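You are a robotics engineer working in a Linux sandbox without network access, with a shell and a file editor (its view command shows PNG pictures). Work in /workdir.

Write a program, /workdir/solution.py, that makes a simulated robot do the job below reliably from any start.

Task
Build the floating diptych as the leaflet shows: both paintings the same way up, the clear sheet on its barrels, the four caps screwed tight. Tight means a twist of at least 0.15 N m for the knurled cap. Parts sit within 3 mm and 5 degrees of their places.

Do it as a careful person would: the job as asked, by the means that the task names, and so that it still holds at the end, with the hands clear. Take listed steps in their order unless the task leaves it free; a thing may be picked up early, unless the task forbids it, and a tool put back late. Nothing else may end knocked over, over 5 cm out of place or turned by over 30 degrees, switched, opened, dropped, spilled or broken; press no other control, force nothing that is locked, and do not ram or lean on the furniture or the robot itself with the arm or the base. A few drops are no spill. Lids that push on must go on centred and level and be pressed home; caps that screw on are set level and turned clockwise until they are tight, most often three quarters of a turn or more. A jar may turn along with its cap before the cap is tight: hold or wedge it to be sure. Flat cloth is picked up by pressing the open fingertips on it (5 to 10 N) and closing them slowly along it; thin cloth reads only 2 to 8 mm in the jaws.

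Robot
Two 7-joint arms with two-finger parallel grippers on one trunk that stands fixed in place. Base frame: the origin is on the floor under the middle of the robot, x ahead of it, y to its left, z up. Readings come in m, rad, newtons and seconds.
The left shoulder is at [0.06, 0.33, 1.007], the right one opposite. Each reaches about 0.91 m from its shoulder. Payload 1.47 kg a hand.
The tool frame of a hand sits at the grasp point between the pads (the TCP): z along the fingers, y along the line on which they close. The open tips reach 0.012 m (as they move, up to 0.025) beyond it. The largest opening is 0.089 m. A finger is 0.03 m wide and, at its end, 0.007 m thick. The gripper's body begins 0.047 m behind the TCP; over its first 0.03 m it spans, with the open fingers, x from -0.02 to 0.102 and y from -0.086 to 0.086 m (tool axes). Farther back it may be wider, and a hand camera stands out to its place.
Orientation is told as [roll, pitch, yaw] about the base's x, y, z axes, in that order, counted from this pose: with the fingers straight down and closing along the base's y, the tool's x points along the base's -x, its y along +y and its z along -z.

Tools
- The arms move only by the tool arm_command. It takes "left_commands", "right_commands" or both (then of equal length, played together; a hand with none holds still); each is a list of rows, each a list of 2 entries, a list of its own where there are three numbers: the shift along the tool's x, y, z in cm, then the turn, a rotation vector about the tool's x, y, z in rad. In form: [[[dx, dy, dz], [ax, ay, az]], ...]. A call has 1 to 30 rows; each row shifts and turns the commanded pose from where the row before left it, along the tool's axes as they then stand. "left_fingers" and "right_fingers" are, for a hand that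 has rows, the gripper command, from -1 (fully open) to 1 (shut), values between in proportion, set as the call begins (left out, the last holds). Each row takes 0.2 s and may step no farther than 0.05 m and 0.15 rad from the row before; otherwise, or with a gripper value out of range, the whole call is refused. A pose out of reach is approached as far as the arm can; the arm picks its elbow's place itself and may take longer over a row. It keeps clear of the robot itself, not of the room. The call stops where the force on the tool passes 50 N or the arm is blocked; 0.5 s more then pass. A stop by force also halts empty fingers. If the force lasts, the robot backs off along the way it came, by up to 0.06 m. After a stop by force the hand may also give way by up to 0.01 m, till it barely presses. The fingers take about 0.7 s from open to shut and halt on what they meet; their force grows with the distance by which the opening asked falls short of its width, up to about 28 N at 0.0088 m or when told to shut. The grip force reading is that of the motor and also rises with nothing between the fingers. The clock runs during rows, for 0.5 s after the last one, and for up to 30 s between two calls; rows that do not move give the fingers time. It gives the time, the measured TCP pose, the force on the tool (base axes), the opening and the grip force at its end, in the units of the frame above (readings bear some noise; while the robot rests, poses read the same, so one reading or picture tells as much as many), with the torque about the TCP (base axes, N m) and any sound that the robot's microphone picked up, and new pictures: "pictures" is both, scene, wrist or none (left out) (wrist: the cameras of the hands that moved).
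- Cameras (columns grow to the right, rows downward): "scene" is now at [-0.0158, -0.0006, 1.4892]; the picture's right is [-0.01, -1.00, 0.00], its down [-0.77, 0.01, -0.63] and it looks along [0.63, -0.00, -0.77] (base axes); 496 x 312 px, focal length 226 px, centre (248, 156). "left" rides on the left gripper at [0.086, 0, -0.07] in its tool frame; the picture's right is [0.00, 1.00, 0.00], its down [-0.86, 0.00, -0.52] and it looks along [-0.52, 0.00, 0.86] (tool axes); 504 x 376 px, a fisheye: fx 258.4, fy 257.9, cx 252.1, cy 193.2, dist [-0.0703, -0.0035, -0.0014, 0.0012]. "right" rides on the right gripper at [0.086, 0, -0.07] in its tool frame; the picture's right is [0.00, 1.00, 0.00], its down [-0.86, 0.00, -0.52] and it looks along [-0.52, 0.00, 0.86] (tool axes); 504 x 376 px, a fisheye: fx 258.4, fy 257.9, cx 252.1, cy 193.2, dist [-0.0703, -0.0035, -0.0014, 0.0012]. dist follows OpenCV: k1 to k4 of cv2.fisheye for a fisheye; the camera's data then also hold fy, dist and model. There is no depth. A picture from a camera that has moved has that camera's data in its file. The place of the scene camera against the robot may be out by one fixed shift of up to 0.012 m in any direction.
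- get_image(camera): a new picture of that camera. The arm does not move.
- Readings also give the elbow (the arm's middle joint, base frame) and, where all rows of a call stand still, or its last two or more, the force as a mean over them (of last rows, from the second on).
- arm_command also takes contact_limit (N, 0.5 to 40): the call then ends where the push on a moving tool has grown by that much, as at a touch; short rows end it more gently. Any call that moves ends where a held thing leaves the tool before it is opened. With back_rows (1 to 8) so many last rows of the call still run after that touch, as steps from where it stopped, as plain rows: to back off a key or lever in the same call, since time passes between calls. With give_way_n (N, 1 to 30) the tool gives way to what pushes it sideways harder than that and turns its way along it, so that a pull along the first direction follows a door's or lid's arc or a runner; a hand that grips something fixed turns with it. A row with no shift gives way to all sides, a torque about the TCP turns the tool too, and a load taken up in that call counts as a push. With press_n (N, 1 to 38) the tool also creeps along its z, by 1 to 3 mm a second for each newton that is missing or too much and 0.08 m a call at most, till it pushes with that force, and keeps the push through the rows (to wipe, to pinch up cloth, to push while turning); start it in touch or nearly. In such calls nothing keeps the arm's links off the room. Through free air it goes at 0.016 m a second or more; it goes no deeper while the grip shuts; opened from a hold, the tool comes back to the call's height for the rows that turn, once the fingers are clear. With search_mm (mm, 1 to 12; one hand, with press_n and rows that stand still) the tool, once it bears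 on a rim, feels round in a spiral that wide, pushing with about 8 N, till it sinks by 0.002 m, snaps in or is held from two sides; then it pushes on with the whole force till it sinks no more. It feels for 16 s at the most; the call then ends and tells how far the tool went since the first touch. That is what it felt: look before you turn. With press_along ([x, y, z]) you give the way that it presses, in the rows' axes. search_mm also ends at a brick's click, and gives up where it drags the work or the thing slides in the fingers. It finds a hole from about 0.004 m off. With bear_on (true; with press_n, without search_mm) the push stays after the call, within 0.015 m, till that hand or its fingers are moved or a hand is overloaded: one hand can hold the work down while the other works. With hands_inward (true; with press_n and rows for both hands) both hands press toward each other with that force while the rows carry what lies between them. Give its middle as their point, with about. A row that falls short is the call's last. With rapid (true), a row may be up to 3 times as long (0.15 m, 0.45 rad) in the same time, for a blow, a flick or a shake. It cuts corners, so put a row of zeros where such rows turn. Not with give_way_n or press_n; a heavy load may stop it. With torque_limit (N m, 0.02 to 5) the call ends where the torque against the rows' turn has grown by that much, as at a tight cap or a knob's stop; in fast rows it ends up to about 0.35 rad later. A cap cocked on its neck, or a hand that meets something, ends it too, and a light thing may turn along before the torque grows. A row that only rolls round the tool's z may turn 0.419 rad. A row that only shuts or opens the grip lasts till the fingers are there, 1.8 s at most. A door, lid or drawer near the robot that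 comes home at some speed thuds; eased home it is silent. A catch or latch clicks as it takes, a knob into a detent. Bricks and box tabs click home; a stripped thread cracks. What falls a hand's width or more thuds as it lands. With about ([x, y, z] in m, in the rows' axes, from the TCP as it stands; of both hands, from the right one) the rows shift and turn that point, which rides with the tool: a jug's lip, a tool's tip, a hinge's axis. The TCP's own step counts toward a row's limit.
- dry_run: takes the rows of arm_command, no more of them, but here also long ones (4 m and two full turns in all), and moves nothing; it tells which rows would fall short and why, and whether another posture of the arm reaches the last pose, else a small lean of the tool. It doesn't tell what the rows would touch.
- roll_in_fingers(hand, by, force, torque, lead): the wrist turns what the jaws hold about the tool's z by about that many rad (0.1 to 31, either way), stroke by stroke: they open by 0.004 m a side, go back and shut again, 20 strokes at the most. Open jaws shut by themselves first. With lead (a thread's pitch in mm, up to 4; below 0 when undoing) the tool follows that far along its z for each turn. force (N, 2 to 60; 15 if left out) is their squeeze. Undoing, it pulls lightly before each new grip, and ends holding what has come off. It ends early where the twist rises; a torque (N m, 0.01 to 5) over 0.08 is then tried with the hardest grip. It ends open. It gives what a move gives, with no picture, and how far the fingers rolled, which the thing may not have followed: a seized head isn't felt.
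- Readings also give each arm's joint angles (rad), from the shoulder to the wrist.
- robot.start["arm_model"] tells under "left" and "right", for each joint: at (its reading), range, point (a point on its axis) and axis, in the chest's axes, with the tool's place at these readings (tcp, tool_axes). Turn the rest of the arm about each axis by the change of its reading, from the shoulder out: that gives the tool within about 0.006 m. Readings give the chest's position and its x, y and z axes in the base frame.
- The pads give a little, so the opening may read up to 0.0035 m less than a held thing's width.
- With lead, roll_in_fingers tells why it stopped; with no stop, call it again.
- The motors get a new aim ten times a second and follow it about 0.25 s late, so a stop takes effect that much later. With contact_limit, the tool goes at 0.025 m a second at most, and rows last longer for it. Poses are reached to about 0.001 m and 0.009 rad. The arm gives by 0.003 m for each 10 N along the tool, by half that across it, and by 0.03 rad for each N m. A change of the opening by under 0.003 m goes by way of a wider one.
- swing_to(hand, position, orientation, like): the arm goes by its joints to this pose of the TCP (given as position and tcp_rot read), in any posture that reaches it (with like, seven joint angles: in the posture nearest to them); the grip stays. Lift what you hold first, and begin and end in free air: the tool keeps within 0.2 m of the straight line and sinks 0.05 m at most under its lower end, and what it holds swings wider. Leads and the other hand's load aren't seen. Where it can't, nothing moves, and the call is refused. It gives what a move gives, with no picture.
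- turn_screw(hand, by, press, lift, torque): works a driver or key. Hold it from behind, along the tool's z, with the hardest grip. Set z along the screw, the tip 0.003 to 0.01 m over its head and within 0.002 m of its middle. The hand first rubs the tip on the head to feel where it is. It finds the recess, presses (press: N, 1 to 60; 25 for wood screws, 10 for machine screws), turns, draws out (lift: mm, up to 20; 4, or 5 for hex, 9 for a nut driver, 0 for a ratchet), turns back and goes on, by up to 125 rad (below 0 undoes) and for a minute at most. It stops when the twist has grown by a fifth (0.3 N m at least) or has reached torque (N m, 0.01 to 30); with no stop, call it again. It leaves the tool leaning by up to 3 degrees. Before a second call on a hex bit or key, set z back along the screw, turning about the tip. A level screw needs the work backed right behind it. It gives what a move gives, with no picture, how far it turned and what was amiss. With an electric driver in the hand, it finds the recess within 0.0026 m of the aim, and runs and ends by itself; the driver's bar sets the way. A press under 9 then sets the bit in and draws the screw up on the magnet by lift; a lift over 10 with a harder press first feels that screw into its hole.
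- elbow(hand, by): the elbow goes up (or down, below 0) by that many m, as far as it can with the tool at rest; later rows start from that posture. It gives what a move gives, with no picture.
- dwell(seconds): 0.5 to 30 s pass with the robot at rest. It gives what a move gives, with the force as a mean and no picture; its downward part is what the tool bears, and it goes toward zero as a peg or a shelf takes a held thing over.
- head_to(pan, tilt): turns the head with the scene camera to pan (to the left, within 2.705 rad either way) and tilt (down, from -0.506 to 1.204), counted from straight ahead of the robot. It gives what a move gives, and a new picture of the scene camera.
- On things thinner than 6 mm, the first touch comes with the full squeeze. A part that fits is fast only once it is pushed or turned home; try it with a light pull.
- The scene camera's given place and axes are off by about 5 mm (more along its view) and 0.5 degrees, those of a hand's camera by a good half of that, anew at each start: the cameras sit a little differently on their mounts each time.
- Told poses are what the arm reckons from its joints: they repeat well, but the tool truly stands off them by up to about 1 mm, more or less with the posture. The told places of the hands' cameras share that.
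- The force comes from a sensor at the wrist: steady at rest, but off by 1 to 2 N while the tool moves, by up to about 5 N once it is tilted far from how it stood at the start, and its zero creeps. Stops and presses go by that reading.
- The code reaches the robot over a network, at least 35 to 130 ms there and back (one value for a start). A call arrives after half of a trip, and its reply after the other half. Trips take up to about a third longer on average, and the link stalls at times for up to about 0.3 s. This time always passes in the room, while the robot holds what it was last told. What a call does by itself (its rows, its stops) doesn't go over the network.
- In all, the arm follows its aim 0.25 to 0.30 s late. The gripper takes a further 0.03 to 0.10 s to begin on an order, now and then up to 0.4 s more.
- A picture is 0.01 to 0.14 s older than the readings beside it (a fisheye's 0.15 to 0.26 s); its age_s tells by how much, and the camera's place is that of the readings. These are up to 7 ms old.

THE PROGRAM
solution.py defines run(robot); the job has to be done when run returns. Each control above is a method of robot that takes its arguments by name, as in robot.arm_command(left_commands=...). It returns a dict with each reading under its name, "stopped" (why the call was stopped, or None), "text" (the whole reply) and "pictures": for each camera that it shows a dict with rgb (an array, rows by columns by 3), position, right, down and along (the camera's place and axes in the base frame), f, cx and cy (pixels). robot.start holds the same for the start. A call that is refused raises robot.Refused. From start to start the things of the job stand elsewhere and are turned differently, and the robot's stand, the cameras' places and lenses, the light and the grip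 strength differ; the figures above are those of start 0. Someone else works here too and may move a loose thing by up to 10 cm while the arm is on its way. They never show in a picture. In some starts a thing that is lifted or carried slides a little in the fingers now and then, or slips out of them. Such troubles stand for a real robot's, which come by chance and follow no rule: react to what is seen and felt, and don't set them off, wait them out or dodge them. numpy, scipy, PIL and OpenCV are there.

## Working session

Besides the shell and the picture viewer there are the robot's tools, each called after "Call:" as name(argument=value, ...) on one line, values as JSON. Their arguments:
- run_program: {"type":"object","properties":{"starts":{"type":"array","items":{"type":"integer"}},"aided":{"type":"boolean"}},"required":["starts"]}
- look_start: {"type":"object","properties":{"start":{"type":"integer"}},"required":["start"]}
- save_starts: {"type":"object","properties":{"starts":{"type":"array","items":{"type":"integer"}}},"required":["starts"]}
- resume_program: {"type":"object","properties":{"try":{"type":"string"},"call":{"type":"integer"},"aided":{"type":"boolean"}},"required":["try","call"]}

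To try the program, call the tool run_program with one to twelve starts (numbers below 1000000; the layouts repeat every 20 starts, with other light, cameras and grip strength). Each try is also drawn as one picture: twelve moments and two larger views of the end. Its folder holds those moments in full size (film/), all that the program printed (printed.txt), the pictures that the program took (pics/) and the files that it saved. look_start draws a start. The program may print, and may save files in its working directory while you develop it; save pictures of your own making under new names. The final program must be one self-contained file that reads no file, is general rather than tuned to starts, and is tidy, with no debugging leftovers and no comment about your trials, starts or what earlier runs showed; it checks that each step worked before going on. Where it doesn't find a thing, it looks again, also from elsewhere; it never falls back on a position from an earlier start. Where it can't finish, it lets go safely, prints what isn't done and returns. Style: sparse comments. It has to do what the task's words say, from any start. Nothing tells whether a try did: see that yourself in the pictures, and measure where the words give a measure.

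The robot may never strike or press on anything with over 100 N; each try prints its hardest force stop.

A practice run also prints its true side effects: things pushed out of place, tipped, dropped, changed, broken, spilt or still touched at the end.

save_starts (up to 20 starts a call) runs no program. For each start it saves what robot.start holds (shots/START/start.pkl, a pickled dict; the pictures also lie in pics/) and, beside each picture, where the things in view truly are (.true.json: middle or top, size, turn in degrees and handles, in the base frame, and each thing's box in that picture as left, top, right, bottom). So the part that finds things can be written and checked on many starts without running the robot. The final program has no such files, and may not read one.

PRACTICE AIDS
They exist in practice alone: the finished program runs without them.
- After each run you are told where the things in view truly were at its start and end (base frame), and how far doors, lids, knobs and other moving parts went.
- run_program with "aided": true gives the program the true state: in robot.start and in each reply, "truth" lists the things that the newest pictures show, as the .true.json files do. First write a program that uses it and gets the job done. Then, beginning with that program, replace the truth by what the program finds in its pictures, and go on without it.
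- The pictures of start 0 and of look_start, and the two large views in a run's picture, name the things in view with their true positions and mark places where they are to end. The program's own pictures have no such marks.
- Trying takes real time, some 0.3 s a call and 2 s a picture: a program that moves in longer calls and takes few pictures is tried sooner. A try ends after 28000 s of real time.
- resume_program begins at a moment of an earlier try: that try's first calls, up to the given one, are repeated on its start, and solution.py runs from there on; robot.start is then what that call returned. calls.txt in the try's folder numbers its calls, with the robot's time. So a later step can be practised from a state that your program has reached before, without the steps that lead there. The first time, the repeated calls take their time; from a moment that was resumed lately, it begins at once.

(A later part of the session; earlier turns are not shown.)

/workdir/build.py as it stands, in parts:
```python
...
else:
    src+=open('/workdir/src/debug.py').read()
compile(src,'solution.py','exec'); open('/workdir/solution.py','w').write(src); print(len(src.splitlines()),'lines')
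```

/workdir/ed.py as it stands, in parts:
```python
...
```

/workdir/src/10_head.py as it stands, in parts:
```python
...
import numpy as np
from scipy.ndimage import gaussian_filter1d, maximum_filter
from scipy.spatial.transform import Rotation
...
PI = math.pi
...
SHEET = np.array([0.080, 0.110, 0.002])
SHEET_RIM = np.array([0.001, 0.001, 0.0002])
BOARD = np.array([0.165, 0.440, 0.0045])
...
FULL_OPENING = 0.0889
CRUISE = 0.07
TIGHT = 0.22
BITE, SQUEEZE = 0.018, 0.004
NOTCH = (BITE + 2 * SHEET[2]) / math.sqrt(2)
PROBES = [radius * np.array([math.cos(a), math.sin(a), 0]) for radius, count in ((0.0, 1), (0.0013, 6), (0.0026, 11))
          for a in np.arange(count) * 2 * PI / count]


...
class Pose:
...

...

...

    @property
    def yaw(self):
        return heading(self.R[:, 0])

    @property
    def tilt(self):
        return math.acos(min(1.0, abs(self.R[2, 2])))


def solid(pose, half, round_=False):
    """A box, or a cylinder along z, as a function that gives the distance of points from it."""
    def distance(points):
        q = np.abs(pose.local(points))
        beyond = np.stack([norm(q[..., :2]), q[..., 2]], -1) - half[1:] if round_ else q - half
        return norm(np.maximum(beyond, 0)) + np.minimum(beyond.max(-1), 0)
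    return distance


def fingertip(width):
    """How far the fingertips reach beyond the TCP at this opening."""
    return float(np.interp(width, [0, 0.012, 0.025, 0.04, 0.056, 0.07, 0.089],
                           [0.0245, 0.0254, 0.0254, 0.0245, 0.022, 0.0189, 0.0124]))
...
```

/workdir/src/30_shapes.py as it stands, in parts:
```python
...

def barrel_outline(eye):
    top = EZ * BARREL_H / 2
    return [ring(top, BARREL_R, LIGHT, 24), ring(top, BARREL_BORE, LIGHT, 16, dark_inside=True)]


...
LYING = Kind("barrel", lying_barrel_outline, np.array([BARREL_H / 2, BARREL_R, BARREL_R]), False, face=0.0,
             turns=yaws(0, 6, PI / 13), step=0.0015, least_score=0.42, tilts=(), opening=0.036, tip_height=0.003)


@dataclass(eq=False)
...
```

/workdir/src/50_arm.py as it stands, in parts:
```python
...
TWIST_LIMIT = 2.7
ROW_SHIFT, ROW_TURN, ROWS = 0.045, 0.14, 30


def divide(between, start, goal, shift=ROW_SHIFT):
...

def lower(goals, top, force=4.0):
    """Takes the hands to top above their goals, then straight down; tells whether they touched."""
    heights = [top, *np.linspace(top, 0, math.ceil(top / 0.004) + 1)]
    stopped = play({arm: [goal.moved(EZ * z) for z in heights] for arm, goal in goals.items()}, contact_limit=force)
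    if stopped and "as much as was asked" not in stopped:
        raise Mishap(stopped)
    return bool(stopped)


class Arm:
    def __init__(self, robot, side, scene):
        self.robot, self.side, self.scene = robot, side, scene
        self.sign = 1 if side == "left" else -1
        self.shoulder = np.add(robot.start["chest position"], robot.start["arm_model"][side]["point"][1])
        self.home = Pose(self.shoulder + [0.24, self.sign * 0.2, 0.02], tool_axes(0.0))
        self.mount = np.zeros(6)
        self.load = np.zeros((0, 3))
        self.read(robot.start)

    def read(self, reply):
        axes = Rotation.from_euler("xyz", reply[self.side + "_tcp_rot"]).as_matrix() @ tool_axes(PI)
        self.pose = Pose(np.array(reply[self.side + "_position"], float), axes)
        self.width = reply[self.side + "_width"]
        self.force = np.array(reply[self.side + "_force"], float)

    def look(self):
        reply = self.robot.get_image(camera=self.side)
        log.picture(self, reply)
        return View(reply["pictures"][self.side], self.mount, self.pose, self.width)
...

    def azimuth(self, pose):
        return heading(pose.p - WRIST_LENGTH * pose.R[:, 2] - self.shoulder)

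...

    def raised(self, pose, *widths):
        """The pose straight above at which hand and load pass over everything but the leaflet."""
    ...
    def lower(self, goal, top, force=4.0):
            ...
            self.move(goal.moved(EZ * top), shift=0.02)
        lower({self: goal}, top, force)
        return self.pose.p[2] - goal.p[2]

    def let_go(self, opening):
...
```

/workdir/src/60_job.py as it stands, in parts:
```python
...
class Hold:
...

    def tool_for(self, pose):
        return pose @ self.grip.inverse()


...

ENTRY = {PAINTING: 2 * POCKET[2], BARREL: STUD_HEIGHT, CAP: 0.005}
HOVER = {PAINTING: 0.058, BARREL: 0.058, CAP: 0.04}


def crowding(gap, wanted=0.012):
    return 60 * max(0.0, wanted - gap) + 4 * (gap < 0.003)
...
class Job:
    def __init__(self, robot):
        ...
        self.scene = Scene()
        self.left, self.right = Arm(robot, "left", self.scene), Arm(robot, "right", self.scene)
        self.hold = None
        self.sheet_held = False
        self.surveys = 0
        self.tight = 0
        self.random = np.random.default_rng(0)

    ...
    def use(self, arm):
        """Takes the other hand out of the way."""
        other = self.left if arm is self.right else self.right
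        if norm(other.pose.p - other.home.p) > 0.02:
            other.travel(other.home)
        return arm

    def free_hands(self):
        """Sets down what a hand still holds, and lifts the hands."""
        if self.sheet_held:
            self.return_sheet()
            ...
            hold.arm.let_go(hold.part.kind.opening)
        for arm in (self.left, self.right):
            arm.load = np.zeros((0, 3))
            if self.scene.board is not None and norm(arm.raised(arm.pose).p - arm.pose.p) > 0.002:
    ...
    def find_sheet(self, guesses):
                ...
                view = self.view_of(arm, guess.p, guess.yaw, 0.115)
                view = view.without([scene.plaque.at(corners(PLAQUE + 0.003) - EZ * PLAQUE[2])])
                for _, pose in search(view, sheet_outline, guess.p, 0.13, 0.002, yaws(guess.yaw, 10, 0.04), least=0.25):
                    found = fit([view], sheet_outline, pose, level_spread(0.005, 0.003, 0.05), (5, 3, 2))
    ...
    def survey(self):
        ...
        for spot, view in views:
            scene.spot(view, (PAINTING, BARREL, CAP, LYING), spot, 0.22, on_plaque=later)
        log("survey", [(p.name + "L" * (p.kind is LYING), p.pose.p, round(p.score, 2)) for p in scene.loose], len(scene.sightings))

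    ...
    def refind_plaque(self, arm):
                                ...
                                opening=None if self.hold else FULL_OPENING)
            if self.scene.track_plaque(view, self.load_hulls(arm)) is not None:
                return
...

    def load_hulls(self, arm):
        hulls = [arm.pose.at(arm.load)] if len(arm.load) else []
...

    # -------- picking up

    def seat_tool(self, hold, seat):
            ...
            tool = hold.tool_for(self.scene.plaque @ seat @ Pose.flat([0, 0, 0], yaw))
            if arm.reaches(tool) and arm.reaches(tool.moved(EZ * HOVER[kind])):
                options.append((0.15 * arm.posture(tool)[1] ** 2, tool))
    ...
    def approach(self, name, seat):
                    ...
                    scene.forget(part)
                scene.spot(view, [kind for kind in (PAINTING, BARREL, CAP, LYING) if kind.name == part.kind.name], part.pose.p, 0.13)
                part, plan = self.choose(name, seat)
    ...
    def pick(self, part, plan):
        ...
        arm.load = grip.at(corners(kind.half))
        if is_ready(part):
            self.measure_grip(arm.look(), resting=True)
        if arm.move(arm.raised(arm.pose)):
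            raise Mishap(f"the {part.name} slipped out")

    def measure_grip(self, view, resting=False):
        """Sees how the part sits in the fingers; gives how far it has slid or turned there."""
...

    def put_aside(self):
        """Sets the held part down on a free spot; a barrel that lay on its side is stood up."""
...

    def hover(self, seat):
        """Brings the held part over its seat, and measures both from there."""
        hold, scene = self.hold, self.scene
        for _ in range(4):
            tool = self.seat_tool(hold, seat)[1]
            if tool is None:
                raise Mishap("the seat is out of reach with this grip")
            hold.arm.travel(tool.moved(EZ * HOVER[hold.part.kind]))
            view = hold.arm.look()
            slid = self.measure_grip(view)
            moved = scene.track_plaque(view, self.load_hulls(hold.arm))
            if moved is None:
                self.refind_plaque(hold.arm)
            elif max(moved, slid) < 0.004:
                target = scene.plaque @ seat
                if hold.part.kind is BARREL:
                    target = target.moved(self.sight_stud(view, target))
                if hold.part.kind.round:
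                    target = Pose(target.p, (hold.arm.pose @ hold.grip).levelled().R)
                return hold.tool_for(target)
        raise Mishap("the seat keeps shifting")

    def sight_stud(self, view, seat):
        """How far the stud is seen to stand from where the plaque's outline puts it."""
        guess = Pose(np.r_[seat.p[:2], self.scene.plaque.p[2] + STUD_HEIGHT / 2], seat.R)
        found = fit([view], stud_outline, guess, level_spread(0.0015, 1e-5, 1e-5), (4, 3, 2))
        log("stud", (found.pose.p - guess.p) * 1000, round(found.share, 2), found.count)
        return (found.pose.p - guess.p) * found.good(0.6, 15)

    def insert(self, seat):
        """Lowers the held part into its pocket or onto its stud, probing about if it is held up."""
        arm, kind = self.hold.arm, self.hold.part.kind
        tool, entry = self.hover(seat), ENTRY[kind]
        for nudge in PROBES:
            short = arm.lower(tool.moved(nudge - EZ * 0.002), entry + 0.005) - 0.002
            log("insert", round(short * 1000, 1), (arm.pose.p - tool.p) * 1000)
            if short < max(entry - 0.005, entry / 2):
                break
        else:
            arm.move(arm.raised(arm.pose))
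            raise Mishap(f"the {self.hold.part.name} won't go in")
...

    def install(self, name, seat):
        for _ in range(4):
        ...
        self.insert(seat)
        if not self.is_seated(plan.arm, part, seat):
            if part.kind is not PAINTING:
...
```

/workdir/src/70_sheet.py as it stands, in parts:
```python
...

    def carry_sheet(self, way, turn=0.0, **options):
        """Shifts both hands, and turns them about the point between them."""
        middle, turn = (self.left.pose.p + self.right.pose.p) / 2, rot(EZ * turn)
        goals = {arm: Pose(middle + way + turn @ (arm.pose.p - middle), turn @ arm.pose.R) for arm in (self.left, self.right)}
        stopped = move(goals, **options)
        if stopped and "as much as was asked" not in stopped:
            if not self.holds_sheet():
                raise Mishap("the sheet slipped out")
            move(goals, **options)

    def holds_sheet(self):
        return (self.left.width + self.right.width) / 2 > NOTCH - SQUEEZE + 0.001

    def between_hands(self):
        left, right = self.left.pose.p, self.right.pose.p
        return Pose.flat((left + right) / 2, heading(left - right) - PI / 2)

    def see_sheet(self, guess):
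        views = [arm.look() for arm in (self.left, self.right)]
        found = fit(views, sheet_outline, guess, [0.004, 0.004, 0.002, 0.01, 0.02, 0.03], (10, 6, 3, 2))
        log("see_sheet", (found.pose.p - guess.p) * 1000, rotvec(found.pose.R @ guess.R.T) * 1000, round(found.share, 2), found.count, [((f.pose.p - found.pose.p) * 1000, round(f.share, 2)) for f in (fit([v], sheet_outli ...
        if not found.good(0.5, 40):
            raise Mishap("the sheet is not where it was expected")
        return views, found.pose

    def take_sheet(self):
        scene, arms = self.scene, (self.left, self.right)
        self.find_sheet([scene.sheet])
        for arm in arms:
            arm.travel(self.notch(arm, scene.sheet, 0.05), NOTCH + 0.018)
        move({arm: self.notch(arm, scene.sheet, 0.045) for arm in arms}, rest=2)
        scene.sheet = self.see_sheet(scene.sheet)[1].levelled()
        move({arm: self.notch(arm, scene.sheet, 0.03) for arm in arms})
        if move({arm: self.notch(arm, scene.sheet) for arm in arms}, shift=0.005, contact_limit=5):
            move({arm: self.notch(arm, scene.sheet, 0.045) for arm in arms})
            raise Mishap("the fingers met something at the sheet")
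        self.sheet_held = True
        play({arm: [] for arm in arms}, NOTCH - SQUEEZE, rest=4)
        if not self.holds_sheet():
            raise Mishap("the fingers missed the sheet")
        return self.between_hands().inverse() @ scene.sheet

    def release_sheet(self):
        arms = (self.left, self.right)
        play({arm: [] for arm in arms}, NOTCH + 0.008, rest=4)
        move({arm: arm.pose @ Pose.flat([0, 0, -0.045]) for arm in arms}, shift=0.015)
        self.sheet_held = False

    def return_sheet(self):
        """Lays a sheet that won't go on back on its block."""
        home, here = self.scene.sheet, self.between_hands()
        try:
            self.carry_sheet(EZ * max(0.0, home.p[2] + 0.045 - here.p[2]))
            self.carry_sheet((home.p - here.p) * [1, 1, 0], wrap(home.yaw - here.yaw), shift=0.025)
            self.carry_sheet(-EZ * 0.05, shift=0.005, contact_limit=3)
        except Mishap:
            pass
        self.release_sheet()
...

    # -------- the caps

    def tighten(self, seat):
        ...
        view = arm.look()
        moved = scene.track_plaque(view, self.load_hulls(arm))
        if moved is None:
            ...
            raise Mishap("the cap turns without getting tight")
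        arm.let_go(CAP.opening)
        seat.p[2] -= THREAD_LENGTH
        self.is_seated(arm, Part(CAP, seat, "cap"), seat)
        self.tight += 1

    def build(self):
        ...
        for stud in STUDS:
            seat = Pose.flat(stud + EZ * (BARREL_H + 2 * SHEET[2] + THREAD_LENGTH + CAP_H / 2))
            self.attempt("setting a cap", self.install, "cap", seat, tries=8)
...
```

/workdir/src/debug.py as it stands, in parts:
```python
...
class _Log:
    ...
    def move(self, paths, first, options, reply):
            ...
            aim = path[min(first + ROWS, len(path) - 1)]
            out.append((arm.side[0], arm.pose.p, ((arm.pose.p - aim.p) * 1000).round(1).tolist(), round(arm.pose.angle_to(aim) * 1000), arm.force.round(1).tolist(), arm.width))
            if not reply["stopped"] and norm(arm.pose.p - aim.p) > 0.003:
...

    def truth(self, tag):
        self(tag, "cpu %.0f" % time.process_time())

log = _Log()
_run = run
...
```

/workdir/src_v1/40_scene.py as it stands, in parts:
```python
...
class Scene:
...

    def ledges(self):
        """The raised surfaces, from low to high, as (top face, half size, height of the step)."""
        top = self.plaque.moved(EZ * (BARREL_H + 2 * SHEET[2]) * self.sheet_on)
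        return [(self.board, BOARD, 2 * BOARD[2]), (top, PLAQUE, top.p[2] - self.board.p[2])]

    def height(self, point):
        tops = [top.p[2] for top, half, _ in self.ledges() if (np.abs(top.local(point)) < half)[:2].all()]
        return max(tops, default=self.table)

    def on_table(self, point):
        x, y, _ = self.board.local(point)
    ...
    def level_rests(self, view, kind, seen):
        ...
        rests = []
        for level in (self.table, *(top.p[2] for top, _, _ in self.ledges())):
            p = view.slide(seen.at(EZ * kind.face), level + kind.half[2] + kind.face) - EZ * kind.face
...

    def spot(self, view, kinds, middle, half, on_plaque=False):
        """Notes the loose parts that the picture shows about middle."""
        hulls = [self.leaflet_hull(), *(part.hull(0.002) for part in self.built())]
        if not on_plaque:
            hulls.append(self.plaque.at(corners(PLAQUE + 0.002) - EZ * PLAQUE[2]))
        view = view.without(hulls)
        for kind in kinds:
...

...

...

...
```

```bash
cd /workdir && cp -r src src_v2 && cat > e1.py <<'E'
from ed import *
sub('10_head.py',
'from scipy.ndimage import gaussian_filter1d, maximum_filter','from scipy.ndimage import gaussian_filter, gaussian_filter1d, maximum_filter',
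'BITE, SQUEEZE = 0.018, 0.004','BITE, SQUEEZE = 0.018, 0.008',
'CRUISE = 0.07\n','CRUISE, HOVER = 0.07, 0.058\n',
'''PROBES = [radius * np.array([math.cos(a), math.sin(a), 0]) for radius, count in ((0.0, 1), (0.0013, 6), (0.0026, 11))
          for a in np.arange(count) * 2 * PI / count]
''','',
'SHEET_RIM = ','SHEET_HEIGHT = 0.024\nSHEET_RIM = ')
sub('30_shapes.py',
'''def barrel_outline(eye):
    top = EZ * BARREL_H / 2
    return [ring(top, BARREL_R, LIGHT, 24), ring(top, BARREL_BORE, LIGHT, 16, dark_inside=True)]
''','''def barrel_rim(_):
    return [ring(EZ * BARREL_H / 2, BARREL_R, LIGHT, 24)]


def barrel_outline(eye):
    return barrel_rim(eye) + [ring(EZ * BARREL_H / 2, BARREL_BORE, LIGHT, 16, dark_inside=True)]
''')
between('40_scene.py','    def ledges(self):','    def height(self','''    def ledges(self):
        """The raised surfaces, from low to high, as (top face, half size, height of the step)."""
        tops = [(self.plaque, PLAQUE)]
        if self.sheet_on:
            tops = [(self.plaque.moved(EZ * (SHEET_HEIGHT + SHEET[2])), SHEET)]
        ledges = [(self.board, BOARD, 2 * BOARD[2])] + [(top, half, top.p[2] - self.board.p[2]) for top, half in tops]
        return ledges + [(part.pose.moved(EZ * CANVAS[2]), CANVAS, 2 * (CANVAS[2] - POCKET[2]))
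                         for part in self.built() if part.kind is PAINTING and not self.sheet_on]

''')
between('40_scene.py','    def spot(self','    def note(self','''    def spot(self, view, kinds, middle, half, on_plaque=False):
        """Notes the loose parts that the picture shows about middle, on the plaque or else beside it."""
        hulls = [self.leaflet_hull(), *(part.hull(0.002) for part in self.built() if part.kind.round)]
        level = self.height(self.plaque.p) + 0.002
        if not on_plaque:
            hulls.append(self.plaque.at(corners(PLAQUE + 0.002) - EZ * PLAQUE[2]))
            level = self.table + BOARD[2]
        view = view.without(hulls)
        for kind in kinds:
            centre = np.r_[middle[:2], level + kind.half[2]]
            for score, pose in search(view, kind.outline, centre, half, kind.step, kind.turns, 8, kind.least_score, kind.face):
                found = fit([view], kind.outline, pose, level_spread(0.004, 0.004, 0.1), (3, 2))
                if not (self.on_table(pose.p) and found.good(0.35, 25 if kind is PAINTING else 9)):
                    continue
                pose = (self.level_rests(view, kind, found.pose) or [found.pose])[0]
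                part = Part(kind, pose, kind.name, (score - kind.least_score) * found.share)
                if any(built.kind is kind and apart(built.pose.p, pose.p) < 0.02 for built in self.built()):
                    continue
                if kind is not PAINTING or read_painting(view, part):
                    self.note(part)

''')
sub('40_scene.py',
'''        view = view.without([self.leaflet_hull(), *(built.hull() for built in self.built())])
''','''        view = view.without([self.leaflet_hull(), *(built.hull() for built in self.built() if built.kind.round)])
''',
'''        for level in (self.table, *(top.p[2] for top, _, _ in self.ledges())):''','''        for level in sorted({self.table, *(top.p[2] for top, _, _ in self.ledges())}):''')
between('40_scene.py','    def track_plaque(self',None,'''    def track_plaque(self, view, hidden=()):
        """Measures the plaque anew, by the sheet once that is on; gives how far it moved, or None if unseen."""
        view = view.without([*hidden, *(part.hull() for part in self.loose + self.built() if part.kind is not PAINTING)])
        outline, rise, blur = (sheet_outline, SHEET_HEIGHT, 0.25) if self.sheet_on else (plaque_outline, 0.0, 1e-3)
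        before = self.plaque.moved(EZ * rise)
        found = fit([view], outline, before, level_spread(0.0015, 1e-5, 0.015), (5, 3, 2), blur=blur)
        if not found.good(0.65, 20):
            for _, pose in search(view, outline, before.p, 0.13, 0.002, yaws(before.yaw, 16, 0.035), least=0.3):
                found = fit([view], outline, pose, level_spread(0.004, 1e-5, 0.04), (6, 3, 2), blur=blur)
        log("plaque", (found.pose.p - before.p) * 1000, round(found.pose.yaw, 4), round(found.share, 2), found.count)
        if not found.good(0.65, 20):
            return None
        self.plaque = found.pose.moved(-EZ * rise)
        return max(apart(found.pose.at(stud), before.at(stud)) for stud in STUDS)
''')
between('50_arm.py','def lower(goals','class Arm:','''def lower(goals, top, force=4.0):
    """Takes the hands to top above their goals, then down until they touch; gives where each ends from its goal."""
    heights = [top, *np.linspace(top, 0, math.ceil(top / 0.004) + 1)]
    stopped = play({arm: [goal.moved(EZ * z) for z in heights] for arm, goal in goals.items()}, contact_limit=force)
    if stopped and TOUCHED not in stopped:
        raise Mishap(stopped)
    return np.array([arm.pose.p - goal.p for arm, goal in goals.items()])


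def feel_for_hole(goals, rim, through, force=4.0):
    """Lowers a load that may be held up at rim over its goal, until it gets below through.

    After each miss the hands aim where the hole is then likeliest to be.
    """
    steps = np.arange(-16, 17) * 0.00025
    places = np.stack(np.broadcast_arrays(steps[:, None], steps, 0.0), -1)
    chance = (1 + (norm(places) / 0.0018) ** 2) ** -2.5
    for _ in range(24):
        aim = places[np.unravel_index(gaussian_filter(chance, 2).argmax(), chance.shape)] - EZ * 0.003
        landed = aim + lower({arm: goal.moved(aim) for arm, goal in goals.items()}, rim + 0.006, force)
        log("probe", aim[:2] * 1000, landed * 1000)
        if landed[:, 2].max() < through:
            return True
        chance *= 1 - 0.9 * np.exp(-(norm(places - landed.mean(0) * [1, 1, 0]) / 0.0009) ** 4)
    return False


''')
sub('50_arm.py',
'ROW_SHIFT, ROW_TURN, ROWS = 0.045, 0.14, 30\n','ROW_SHIFT, ROW_TURN, ROWS = 0.045, 0.14, 30\nTOUCHED = "as much as was asked"\n',
'''        self.width = reply[self.side + "_width"]
''','''        self.width = reply[self.side + "_width"]
        self.swivel = reply[self.side + "_joint angles"][2]
''',
'''    def azimuth(self, pose):''','''    def go_home(self):
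        if not self.is_at(self.home, 0.02):
            self.travel(self.home)
        if abs(self.swivel) > 0.3:
            self.swing_home()

    def azimuth(self, pose):''',
'''        lower({self: goal}, top, force)
        return self.pose.p[2] - goal.p[2]
''','''        return lower({self: goal}, top, force)[0, 2]
''')
sub('60_job.py',
'''ENTRY = {PAINTING: 2 * POCKET[2], BARREL: STUD_HEIGHT, CAP: 0.005}
HOVER = {PAINTING: 0.058, BARREL: 0.058, CAP: 0.04}


''','',
'''        self.tight = 0
''','',
'''        """Takes the other hand out of the way."""
        other = self.left if arm is self.right else self.right
        if norm(other.pose.p - other.home.p) > 0.02:
            other.travel(other.home)
        return arm
''','''        """Takes the other hand out of the way, and sets this arm's elbow right if it has wandered."""
        (self.left if arm is self.right else self.right).go_home()
        if abs(arm.swivel) > 0.7 and not self.hold:
            arm.go_home()
        return arm
''',
'tool.moved(EZ * HOVER[kind])','tool.moved(EZ * HOVER)',
'''            scene.spot(view, (PAINTING, BARREL, CAP, LYING), spot, 0.22, on_plaque=later)
''','''            scene.spot(view, KINDS, spot, 0.22)
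        if later:
            scene.spot(views[0][1], KINDS, scene.plaque.p, PLAQUE[:2], on_plaque=True)
''',
'''for kind in (PAINTING, BARREL, CAP, LYING) if kind.name''','''for kind in KINDS if kind.name''',
'''            if self.scene.track_plaque(view, self.load_hulls(arm)) is not None:''','''            if self.scene.track_plaque(view, arm.load_hulls()) is not None:''',
'''        if is_ready(part):
            self.measure_grip(arm.look(), resting=True)
''','''        if is_ready(part):
            self.measure_grip(arm.look())
''')
sub('30_shapes.py','''opening=0.036, tip_height=0.003)
''','''opening=0.036, tip_height=0.003)
KINDS = (PAINTING, BARREL, CAP, LYING)
''')
sub('50_arm.py','''    def raised(self, pose''','''    def load_hulls(self):
        return [self.pose.at(self.load)] if len(self.load) else []

    def raised(self, pose''')
between('60_job.py','    def load_hulls(self, arm):','    # -------- picking up','')
sub('60_job.py','''    def tool_for(self, pose):
        return pose @ self.grip.inverse()
''','''    @property
    def pose(self):
        return self.arm.pose @ self.grip

    @property
    def axes(self):
        """Along the pads, across them and up."""
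        across = self.arm.pose.R[:, 1]
        along = unit(np.cross(across, EZ))
        return np.stack([along, across, np.cross(along, across)], 1)

    def is_firm(self):
        return abs(self.arm.width - self.part.kind.width) < 0.0035

    def set_pose(self, pose):
        self.grip = self.arm.pose.inverse() @ pose
        self.arm.load = self.grip.at(corners(self.part.kind.half))

    def tool_for(self, pose):
        return pose @ self.grip.inverse()
''')
between('60_job.py','    def measure_grip(self','    def put_aside(self','''    def measure_grip(self, view):
        """Sees where between the fingers the part stands, before it is lifted."""
        hold, kind = self.hold, self.hold.part.kind
        spread = [0.002, 0.0004, 1e-5] + ([1e-5] * 3 if kind.round else [0.003, 0.003, 0.01])
        starts = [hold.pose.moved(hold.axes[:, 0] * shift) for shift in (0.0, -0.004, 0.004, -0.008, 0.008)]
        found = max((fit([view], kind.outline, start, spread, (4, 3, 2), hold.axes) for start in starts), key=lambda f: f.count)
        log("grip rest", (found.pose.p - hold.pose.p) @ hold.axes * 1000, round(found.share, 2), found.count)
        if not found.good(0.5, 9):
            raise Mishap(f"the {hold.part.name} can't be made out in the fingers")
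        hold.set_pose(found.pose)

    def measure_slide(self, view):
        """Sees whether the part has slid down or turned in the fingers; gives by how much."""
        hold, kind = self.hold, self.hold.part.kind
        if not hold.is_firm():
            raise Mishap(f"the {hold.part.name} is no longer held as it was")
        before = hold.pose
        kept = fit([view], kind.outline, before, [0.0004, 0.0003, 0.0002, 0.002, 0.002, 0.005], (3, 2), hold.axes)
        spread = [0.0004, 0.0003, 0.002, 0.002, 0.01, 0.005] if kind is CAP else [0.002, 0.0004, 0.002, 0.005, 0.1, 0.01]
        slid = max((fit([view], kind.outline, before.moved(-EZ * drop), spread, (5, 3, 2, 2), hold.axes)
                    for drop in (0.002, 0.005, 0.008)), key=lambda f: f.count)
        log("grip air", (kept.pose.p - before.p) @ hold.axes * 1000, round(kept.share, 2), kept.count, "|", (slid.pose.p - before.p) @ hold.axes * 1000, rotvec(slid.pose.R @ before.R.T) @ hold.axes, round(slid.share, 2), slid.count)
        if slid.good(0.55, 9) and slid.share > kept.share + 0.2:
            log("SLID")
            hold.set_pose(slid.pose)
        return max(norm(hold.pose.p - before.p), 0.03 * hold.pose.angle_to(before))

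''')
between('60_job.py','    def hover(self, seat):','    def install(self','''    def hover(self, seat):
        """Brings the held part over its seat and measures both from there; gives the tool pose that seats it."""
        hold, scene, kind = self.hold, self.scene, self.hold.part.kind
        for _ in range(4):
            tool = self.seat_tool(hold, seat)[1]
            if tool is None:
                raise Mishap("the seat is out of reach with this grip")
            hold.arm.travel(tool.moved(EZ * HOVER))
            view = hold.arm.look()
            slid = self.measure_slide(view)
            moved = scene.track_plaque(view, hold.arm.load_hulls())
            if moved is None:
                self.refind_plaque(hold.arm)
            elif max(moved, slid) < 0.004:
                target = scene.plaque @ seat
                if kind.round:
                    target = Pose(target.p + self.sight_stud(view, target.p), hold.pose.levelled().R)
                return hold.tool_for(target)
        raise Mishap("the seat keeps shifting")

    def sight_stud(self, view, point):
        """How far the stud stands from this point, as the stud itself or the barrel around it shows."""
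        scene = self.scene
        outline, height, trust = (barrel_rim, BARREL_H, 0.9) if scene.sheet_on else (stud_outline, STUD_HEIGHT, 0.6)
        guess = Pose.flat([*point[:2], scene.plaque.p[2] + height / 2])
        found = fit([view.without(self.hold.arm.load_hulls())], outline, guess, level_spread(0.0015, 1e-5, 1e-5), (4, 3, 2))
        log("stud", (found.pose.p - guess.p) * 1000, round(found.share, 2), found.count)
        return (found.pose.p - guess.p) * trust * found.good(0.6, 14)

    def insert(self, seat):
        """Lowers the held part into its pocket or onto its stud."""
        arm, part = self.hold.arm, self.hold.part
        tool = self.hover(seat)
        if part.kind is CAP:
            # Off centre, the cap tells how high it stands on the stud's tip.
            rim = arm.lower(tool.moved(tool.R[:, 1] * 0.0035 - EZ * 0.003), 0.018) - 0.003
            through = rim - 0.0018
            log("stud tip", rim * 1000)
        else:
            rim, through = (STUD_HEIGHT, STUD_HEIGHT - 0.006) if part.kind is BARREL else (2 * POCKET[2], 0.0018)
            arm.move(tool.moved(EZ * (rim + 0.005)), shift=0.02, contact_limit=4)
        if not feel_for_hole({arm: tool}, rim, through):
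            arm.move(arm.raised(arm.pose))
            raise Mishap(f"the {part.name} won't go in")
        short = arm.pose.p[2] - tool.p[2]
        if part.kind is BARREL and short > 0.003:
            arm.move(arm.pose.moved(-EZ * short), shift=0.005, contact_limit=8, give_way_n=2)
        part.pose = self.scene.plaque @ seat
        self.hold = None
        arm.let_go(part.kind.width + 0.008)

    def is_seated(self, arm, kind, seat):
        """Looks from where the hand is and, in doubt, once more from another side."""
        scene = self.scene
        spread = [0.003, 0.003, 0.001, 0.05, 0.05, 0.05] if kind is PAINTING else level_spread(0.003, 1e-5, 1e-5)
        for again in (False, True):
            point = scene.plaque.at(seat.p)
            view = self.view_of(arm, point, heading(point - arm.shoulder) - arm.sign * 0.9, 0.08) if again else arm.look()
            scene.track_plaque(view)
            place = scene.plaque @ seat
            found = fit([view], barrel_rim if kind is BARREL else kind.outline, place, spread, (5, 3, 2))
            log("seated?", kind.name, (found.pose.p - place.p) * 1000, rotvec(found.pose.R @ place.R.T) * 57.3, round(found.share, 2), found.count)
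            if found.good(0.5, 12) and found.pose.angle_to(place) < 0.035 \\
                    and apart(found.pose.p, place.p) < (0.0025 if kind is PAINTING else 0.004):
                return True
        return False

''')
sub('60_job.py','self.is_seated(plan.arm, part, seat)','self.is_seated(plan.arm, part.kind, seat)')
between('70_sheet.py','    def carry_sheet(self','    def between_hands','''    def carry_sheet(self, way, turn=0.0, **options):
        """Shifts both hands, and turns them about the point between them."""
        middle, turn = self.between_hands().p, rot(EZ * turn)
        goals = {arm: Pose(middle + way + turn @ (arm.pose.p - middle), turn @ arm.pose.R) for arm in self.arms}
        for _ in range(4):
            stopped = move(goals, **options)
            if not self.holds_sheet():
                raise Mishap("the sheet slipped out")
            if not stopped or TOUCHED in stopped:
                return
        raise Mishap(stopped)

    def holds_sheet(self):
        return max(arm.width for arm in self.arms) > NOTCH - SQUEEZE + 0.0012

''')
between('70_sheet.py','    def see_sheet(self','    # -------- the caps','''    def see_sheet(self, guess):
        views = [arm.look() for arm in self.arms]
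        found = fit(views, sheet_outline, guess, [0.004, 0.004, 0.0005, 0.003, 0.02, 0.03], (10, 6, 3, 2))
        log("see_sheet", (found.pose.p - guess.p) * 1000, rotvec(found.pose.R @ guess.R.T) * 1000, round(found.share, 2), found.count, [((f.pose.p - found.pose.p) * 1000, round(f.share, 2)) for f in (fit([v], sheet_outline, found.pose, level_spread(0.003, 1e-5, 0.005), (3, 2)) for v in views)])
        if not found.good(0.4, 40):
            raise Mishap("the sheet is not where it was expected")
        return views, found.pose

    def take_sheet(self):
        scene = self.scene
        self.find_sheet([scene.sheet])
        for arm in self.arms:
            arm.travel(self.notch(arm, scene.sheet, 0.05), NOTCH + 0.018)
        move({arm: self.notch(arm, scene.sheet, 0.045) for arm in self.arms}, rest=2)
        seen = self.see_sheet(scene.sheet)[1]
        if apart(seen.p, scene.sheet.p) > 0.004:
            raise Mishap("the sheet has been moved")
        move({arm: self.notch(arm, scene.sheet, 0.03) for arm in self.arms})
        if move({arm: self.notch(arm, scene.sheet) for arm in self.arms}, shift=0.005, contact_limit=5):
            move({arm: self.notch(arm, scene.sheet, 0.045) for arm in self.arms})
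            raise Mishap("the fingers met something at the sheet")
        play({arm: [] for arm in self.arms}, NOTCH - SQUEEZE, rest=4)
        self.sheet_grip = self.between_hands().inverse() @ scene.sheet
        if not self.holds_sheet():
            raise Mishap("the fingers missed the sheet")

    def held_sheet(self):
        return self.between_hands() @ self.sheet_grip

    def bring_sheet(self, place, **options):
        """Carries the sheet level over a place, then down or up to it."""
        sheet = self.held_sheet()
        self.carry_sheet((place.p - sheet.p) * [1, 1, 0], wrap(place.yaw - sheet.yaw), shift=0.025)
        self.carry_sheet(EZ * (place.p[2] - self.held_sheet().p[2]), shift=0.008, contact_limit=4, **options)

    def release_sheet(self):
        self.scene.sheet, self.sheet_grip = self.held_sheet(), None
        play({arm: [] for arm in self.arms}, NOTCH + 0.008, rest=4)
        move({arm: arm.pose @ Pose.flat([0, 0, -0.045]) for arm in self.arms}, shift=0.015)

    def return_sheet(self):
        """Lays a sheet that won't go on back where it was taken from."""
        place = self.scene.sheet
        try:
            self.carry_sheet(EZ * max(0.0, place.p[2] + 0.025 - self.held_sheet().p[2]), shift=0.015)
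            self.bring_sheet(place.moved(-EZ * 0.003))
        except Mishap:
            pass
        self.release_sheet()

    def lay_sheet(self):
        scene = self.scene
        self.take_sheet()
        self.carry_sheet(EZ * 0.025, shift=0.015)
        for attempt in range(4):
            self.bring_sheet(scene.plaque.moved(EZ * (STUD_HEIGHT + SHEET[2] + 0.008)), rest=2)
            views, sheet = self.see_sheet(self.held_sheet())
            self.sheet_grip = self.between_hands().inverse() @ sheet
            plaque = fit(views, plaque_outline, scene.plaque, level_spread(0.002, 0.001, 0.015), (5, 3, 2), blur=1e-3)
            log("sheet over plaque", (plaque.pose.p - scene.plaque.p) * 1000, round(plaque.pose.yaw, 4), round(plaque.share, 2), plaque.count, "off", (sheet.p - plaque.pose.p) * 1000, round(sheet.yaw - plaque.pose.yaw, 4))
            if not plaque.good(0.4, 30):
                raise Mishap("the plaque is not under the sheet")
            scene.plaque = Pose(np.r_[plaque.pose.p[:2], scene.plaque.p[2]], plaque.pose.R)
            if max(apart(sheet.at(stud), scene.plaque.at(stud)) for stud in STUDS) < 0.0008 + 0.0003 * attempt:
                break
        way = scene.plaque.p + EZ * SHEET_HEIGHT - sheet.p
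        rim = STUD_HEIGHT - BARREL_H
        if not feel_for_hole({arm: arm.pose.moved(way) for arm in self.arms}, rim + 0.002, rim / 2, force=3):
            raise Mishap("the sheet won't go over the studs")
        self.release_sheet()

    def install_sheet(self):
        scene = self.scene
        self.lay_sheet()
        place = scene.plaque.moved(EZ * SHEET_HEIGHT)
        view = self.view_of(self.right, place.p, place.yaw, 0.11)
        found = fit([view], sheet_outline, place, [0.004, 0.004, 0.005, 0.05, 0.05, 0.03], (8, 5, 3, 2))
        log("sheet seated?", (found.pose.p - place.p) * 1000, rotvec(found.pose.R @ place.R.T) * 57.3, round(found.share, 2), found.count)
        if not (found.good(0.5, 40) and found.pose.p[2] < place.p[2] + 0.004 and found.pose.tilt < 0.035):
            raise Mishap("the sheet doesn't lie on the barrels")
        scene.sheet_on = True
        scene.track_plaque(view)

''')
sub('60_job.py','self.sheet_held = False','self.sheet_grip = None','if self.sheet_held:','if self.sheet_grip:',
'''        self.left, self.right = Arm(robot, "left", self.scene), Arm(robot, "right", self.scene)
''','''        self.arms = self.left, self.right = Arm(robot, "left", self.scene), Arm(robot, "right", self.scene)
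''',
'''        for arm in (self.left, self.right):
            arm.load''','''        for arm in self.arms:
            arm.load''','''        for arm in (self.left, self.right):
            arm.swing_home()''','''        for arm in self.arms:
            arm.swing_home()''')
sub('70_sheet.py','moved = scene.track_plaque(view, self.load_hulls(arm))','moved = scene.track_plaque(view)',
'''        arm.let_go(CAP.opening)
        seat.p[2] -= THREAD_LENGTH
        self.is_seated(arm, Part(CAP, seat, "cap"), seat)
        self.tight += 1
''','''        log.twist(arm)
        arm.let_go(CAP.opening)
        seat.p[2] -= THREAD_LENGTH
        if not self.is_seated(arm, CAP, seat):
            raise Stuck("a cap is not on its stud")
''','''        for arm in (self.left, self.right):
            if self.scene.leaflet''','''        for arm in self.arms:
            if self.scene.leaflet''',
'BARREL_H + 2 * SHEET[2] + THREAD_LENGTH','SHEET_HEIGHT + SHEET[2] + THREAD_LENGTH')
sub('debug.py','''arm.force.round(1).tolist(), arm.width))''','''arm.force.round(1).tolist(), arm.width, "q", [round(x, 2) for x in reply[arm.side + "_joint angles"][:3]]))''',
'''    def truth(self''','''    def twist(self, arm):
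        if not TWIST_TEST:
            return
        r = arm.robot
        key = arm.side + "_ft_torque"
        twist = arm.posture(arm.pose)[1]
        q7 = r.dwell(seconds=0.5)[arm.side + "_joint angles"][6]
        arm.move(arm.posed(arm.pose.p, np.zeros(3), 0.0))
        zero = r.dwell(seconds=0.5)[key][2]
        arm.set_fingers(0.0)
        start, out = arm.pose, []
        for k in range(14):
            reply = r.arm_command(**{arm.side + "_commands": [[[0, 0, 0], [0, 0, 0.012]]] + [[[0, 0, 0], [0, 0, 0]]] * 2})
            arm.read(reply)
            out.append((round(arm.pose.angle_to(start), 3), round(reply[key][2] - zero, 3)))
            if abs(out[-1][1]) > 0.26:
                break
        self("TWIST", out)

    def truth(self''','''log = _Log()''','''TWIST_TEST = True
log = _Log()''')
E
python e1.py && python build.py && python chk.py
```

```text
1711 lines
unused local tip in finger_blocks
unused local half in finger_blocks
unused local out in turned_outline
unused local run in turned_outline
unused local ranked in loose
unused local back in leaflet_hull
unused local covers in note
unused local count in move
unused local heights in lower
unused local goal in lower
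unused local middle in carry_sheet
unused local way in lay_sheet
unused local s in picture
unused local twist in twist
unused local q7 in twist
unused local k in twist
unused globals []
long lines 39
```

```bash
cd /workdir && python - <<'E'
from ed import *
sub('60_job.py','''                view = view.without([scene.plaque.at(corners(PLAQUE + 0.003) - EZ * PLAQUE[2])])
                for _, pose in search(view, sheet_outline''','''                if apart(guess.p, scene.plaque.p) > 0.2:
                    view = view.without([scene.plaque.at(corners(PLAQUE + 0.003) - EZ * PLAQUE[2])])
                for _, pose in search(view, sheet_outline''')
E
python build.py; cat > lg.sh <<'E'
#!/bin/bash
# lg.sh run start [from] [to] : condensed log
awk -v a=${3:-0} -v b=${4:-9999} '$1>=a && $1<=b' runs/$1_start$2/log.txt | grep -v " read \|   move\|   pic" | cut -c1-${W:-200}
E
chmod +x lg.sh; cat > sm.py <<'E'
import sys,glob,re
for d in sorted(glob.glob(f'/workdir/runs/{sys.argv[1]}_start*')):
    L=open(d+'/log.txt').read().split('\n')
    out=[];n=0;cur=''
    for l in L:
        m=re.match(r'\d+ == (.*)',l)
        if m:
            if n: out.append(f'{cur}{n}')
            n=0;t=m.group(1);cur='P' if 'painting' in t else 'B' if 'barrel' in t else 'S' if 'sheet' in t else 'C'
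        if re.match(r'\d+ probe',l): n+=1
    rolls=[];r=0
    for l in L:
        m=re.search(r'fingers rolled: (-?[\d.]+)',l)
        if m: r+=float(m.group(1))
        if m and 'stopped' in l: rolls.append(round(r,1));r=0
    sw=max([abs(float(x)) for l in L for x in re.findall(r' q \(\S+ \S+ (\S+)\)',l)] or [0])
    print(d.split('start')[-1],' '.join(out),'rolls',rolls,'swivel',sw,'surveys',sum(' survey ' in l for l in L),'aside',sum(' aside ' in l for l in L))
    for l in L:
        if re.search('MISHAP|SOUND|CRASH|SLID|Error',l): print('    ',l[:150])
E
```

```text
1712 lines
```

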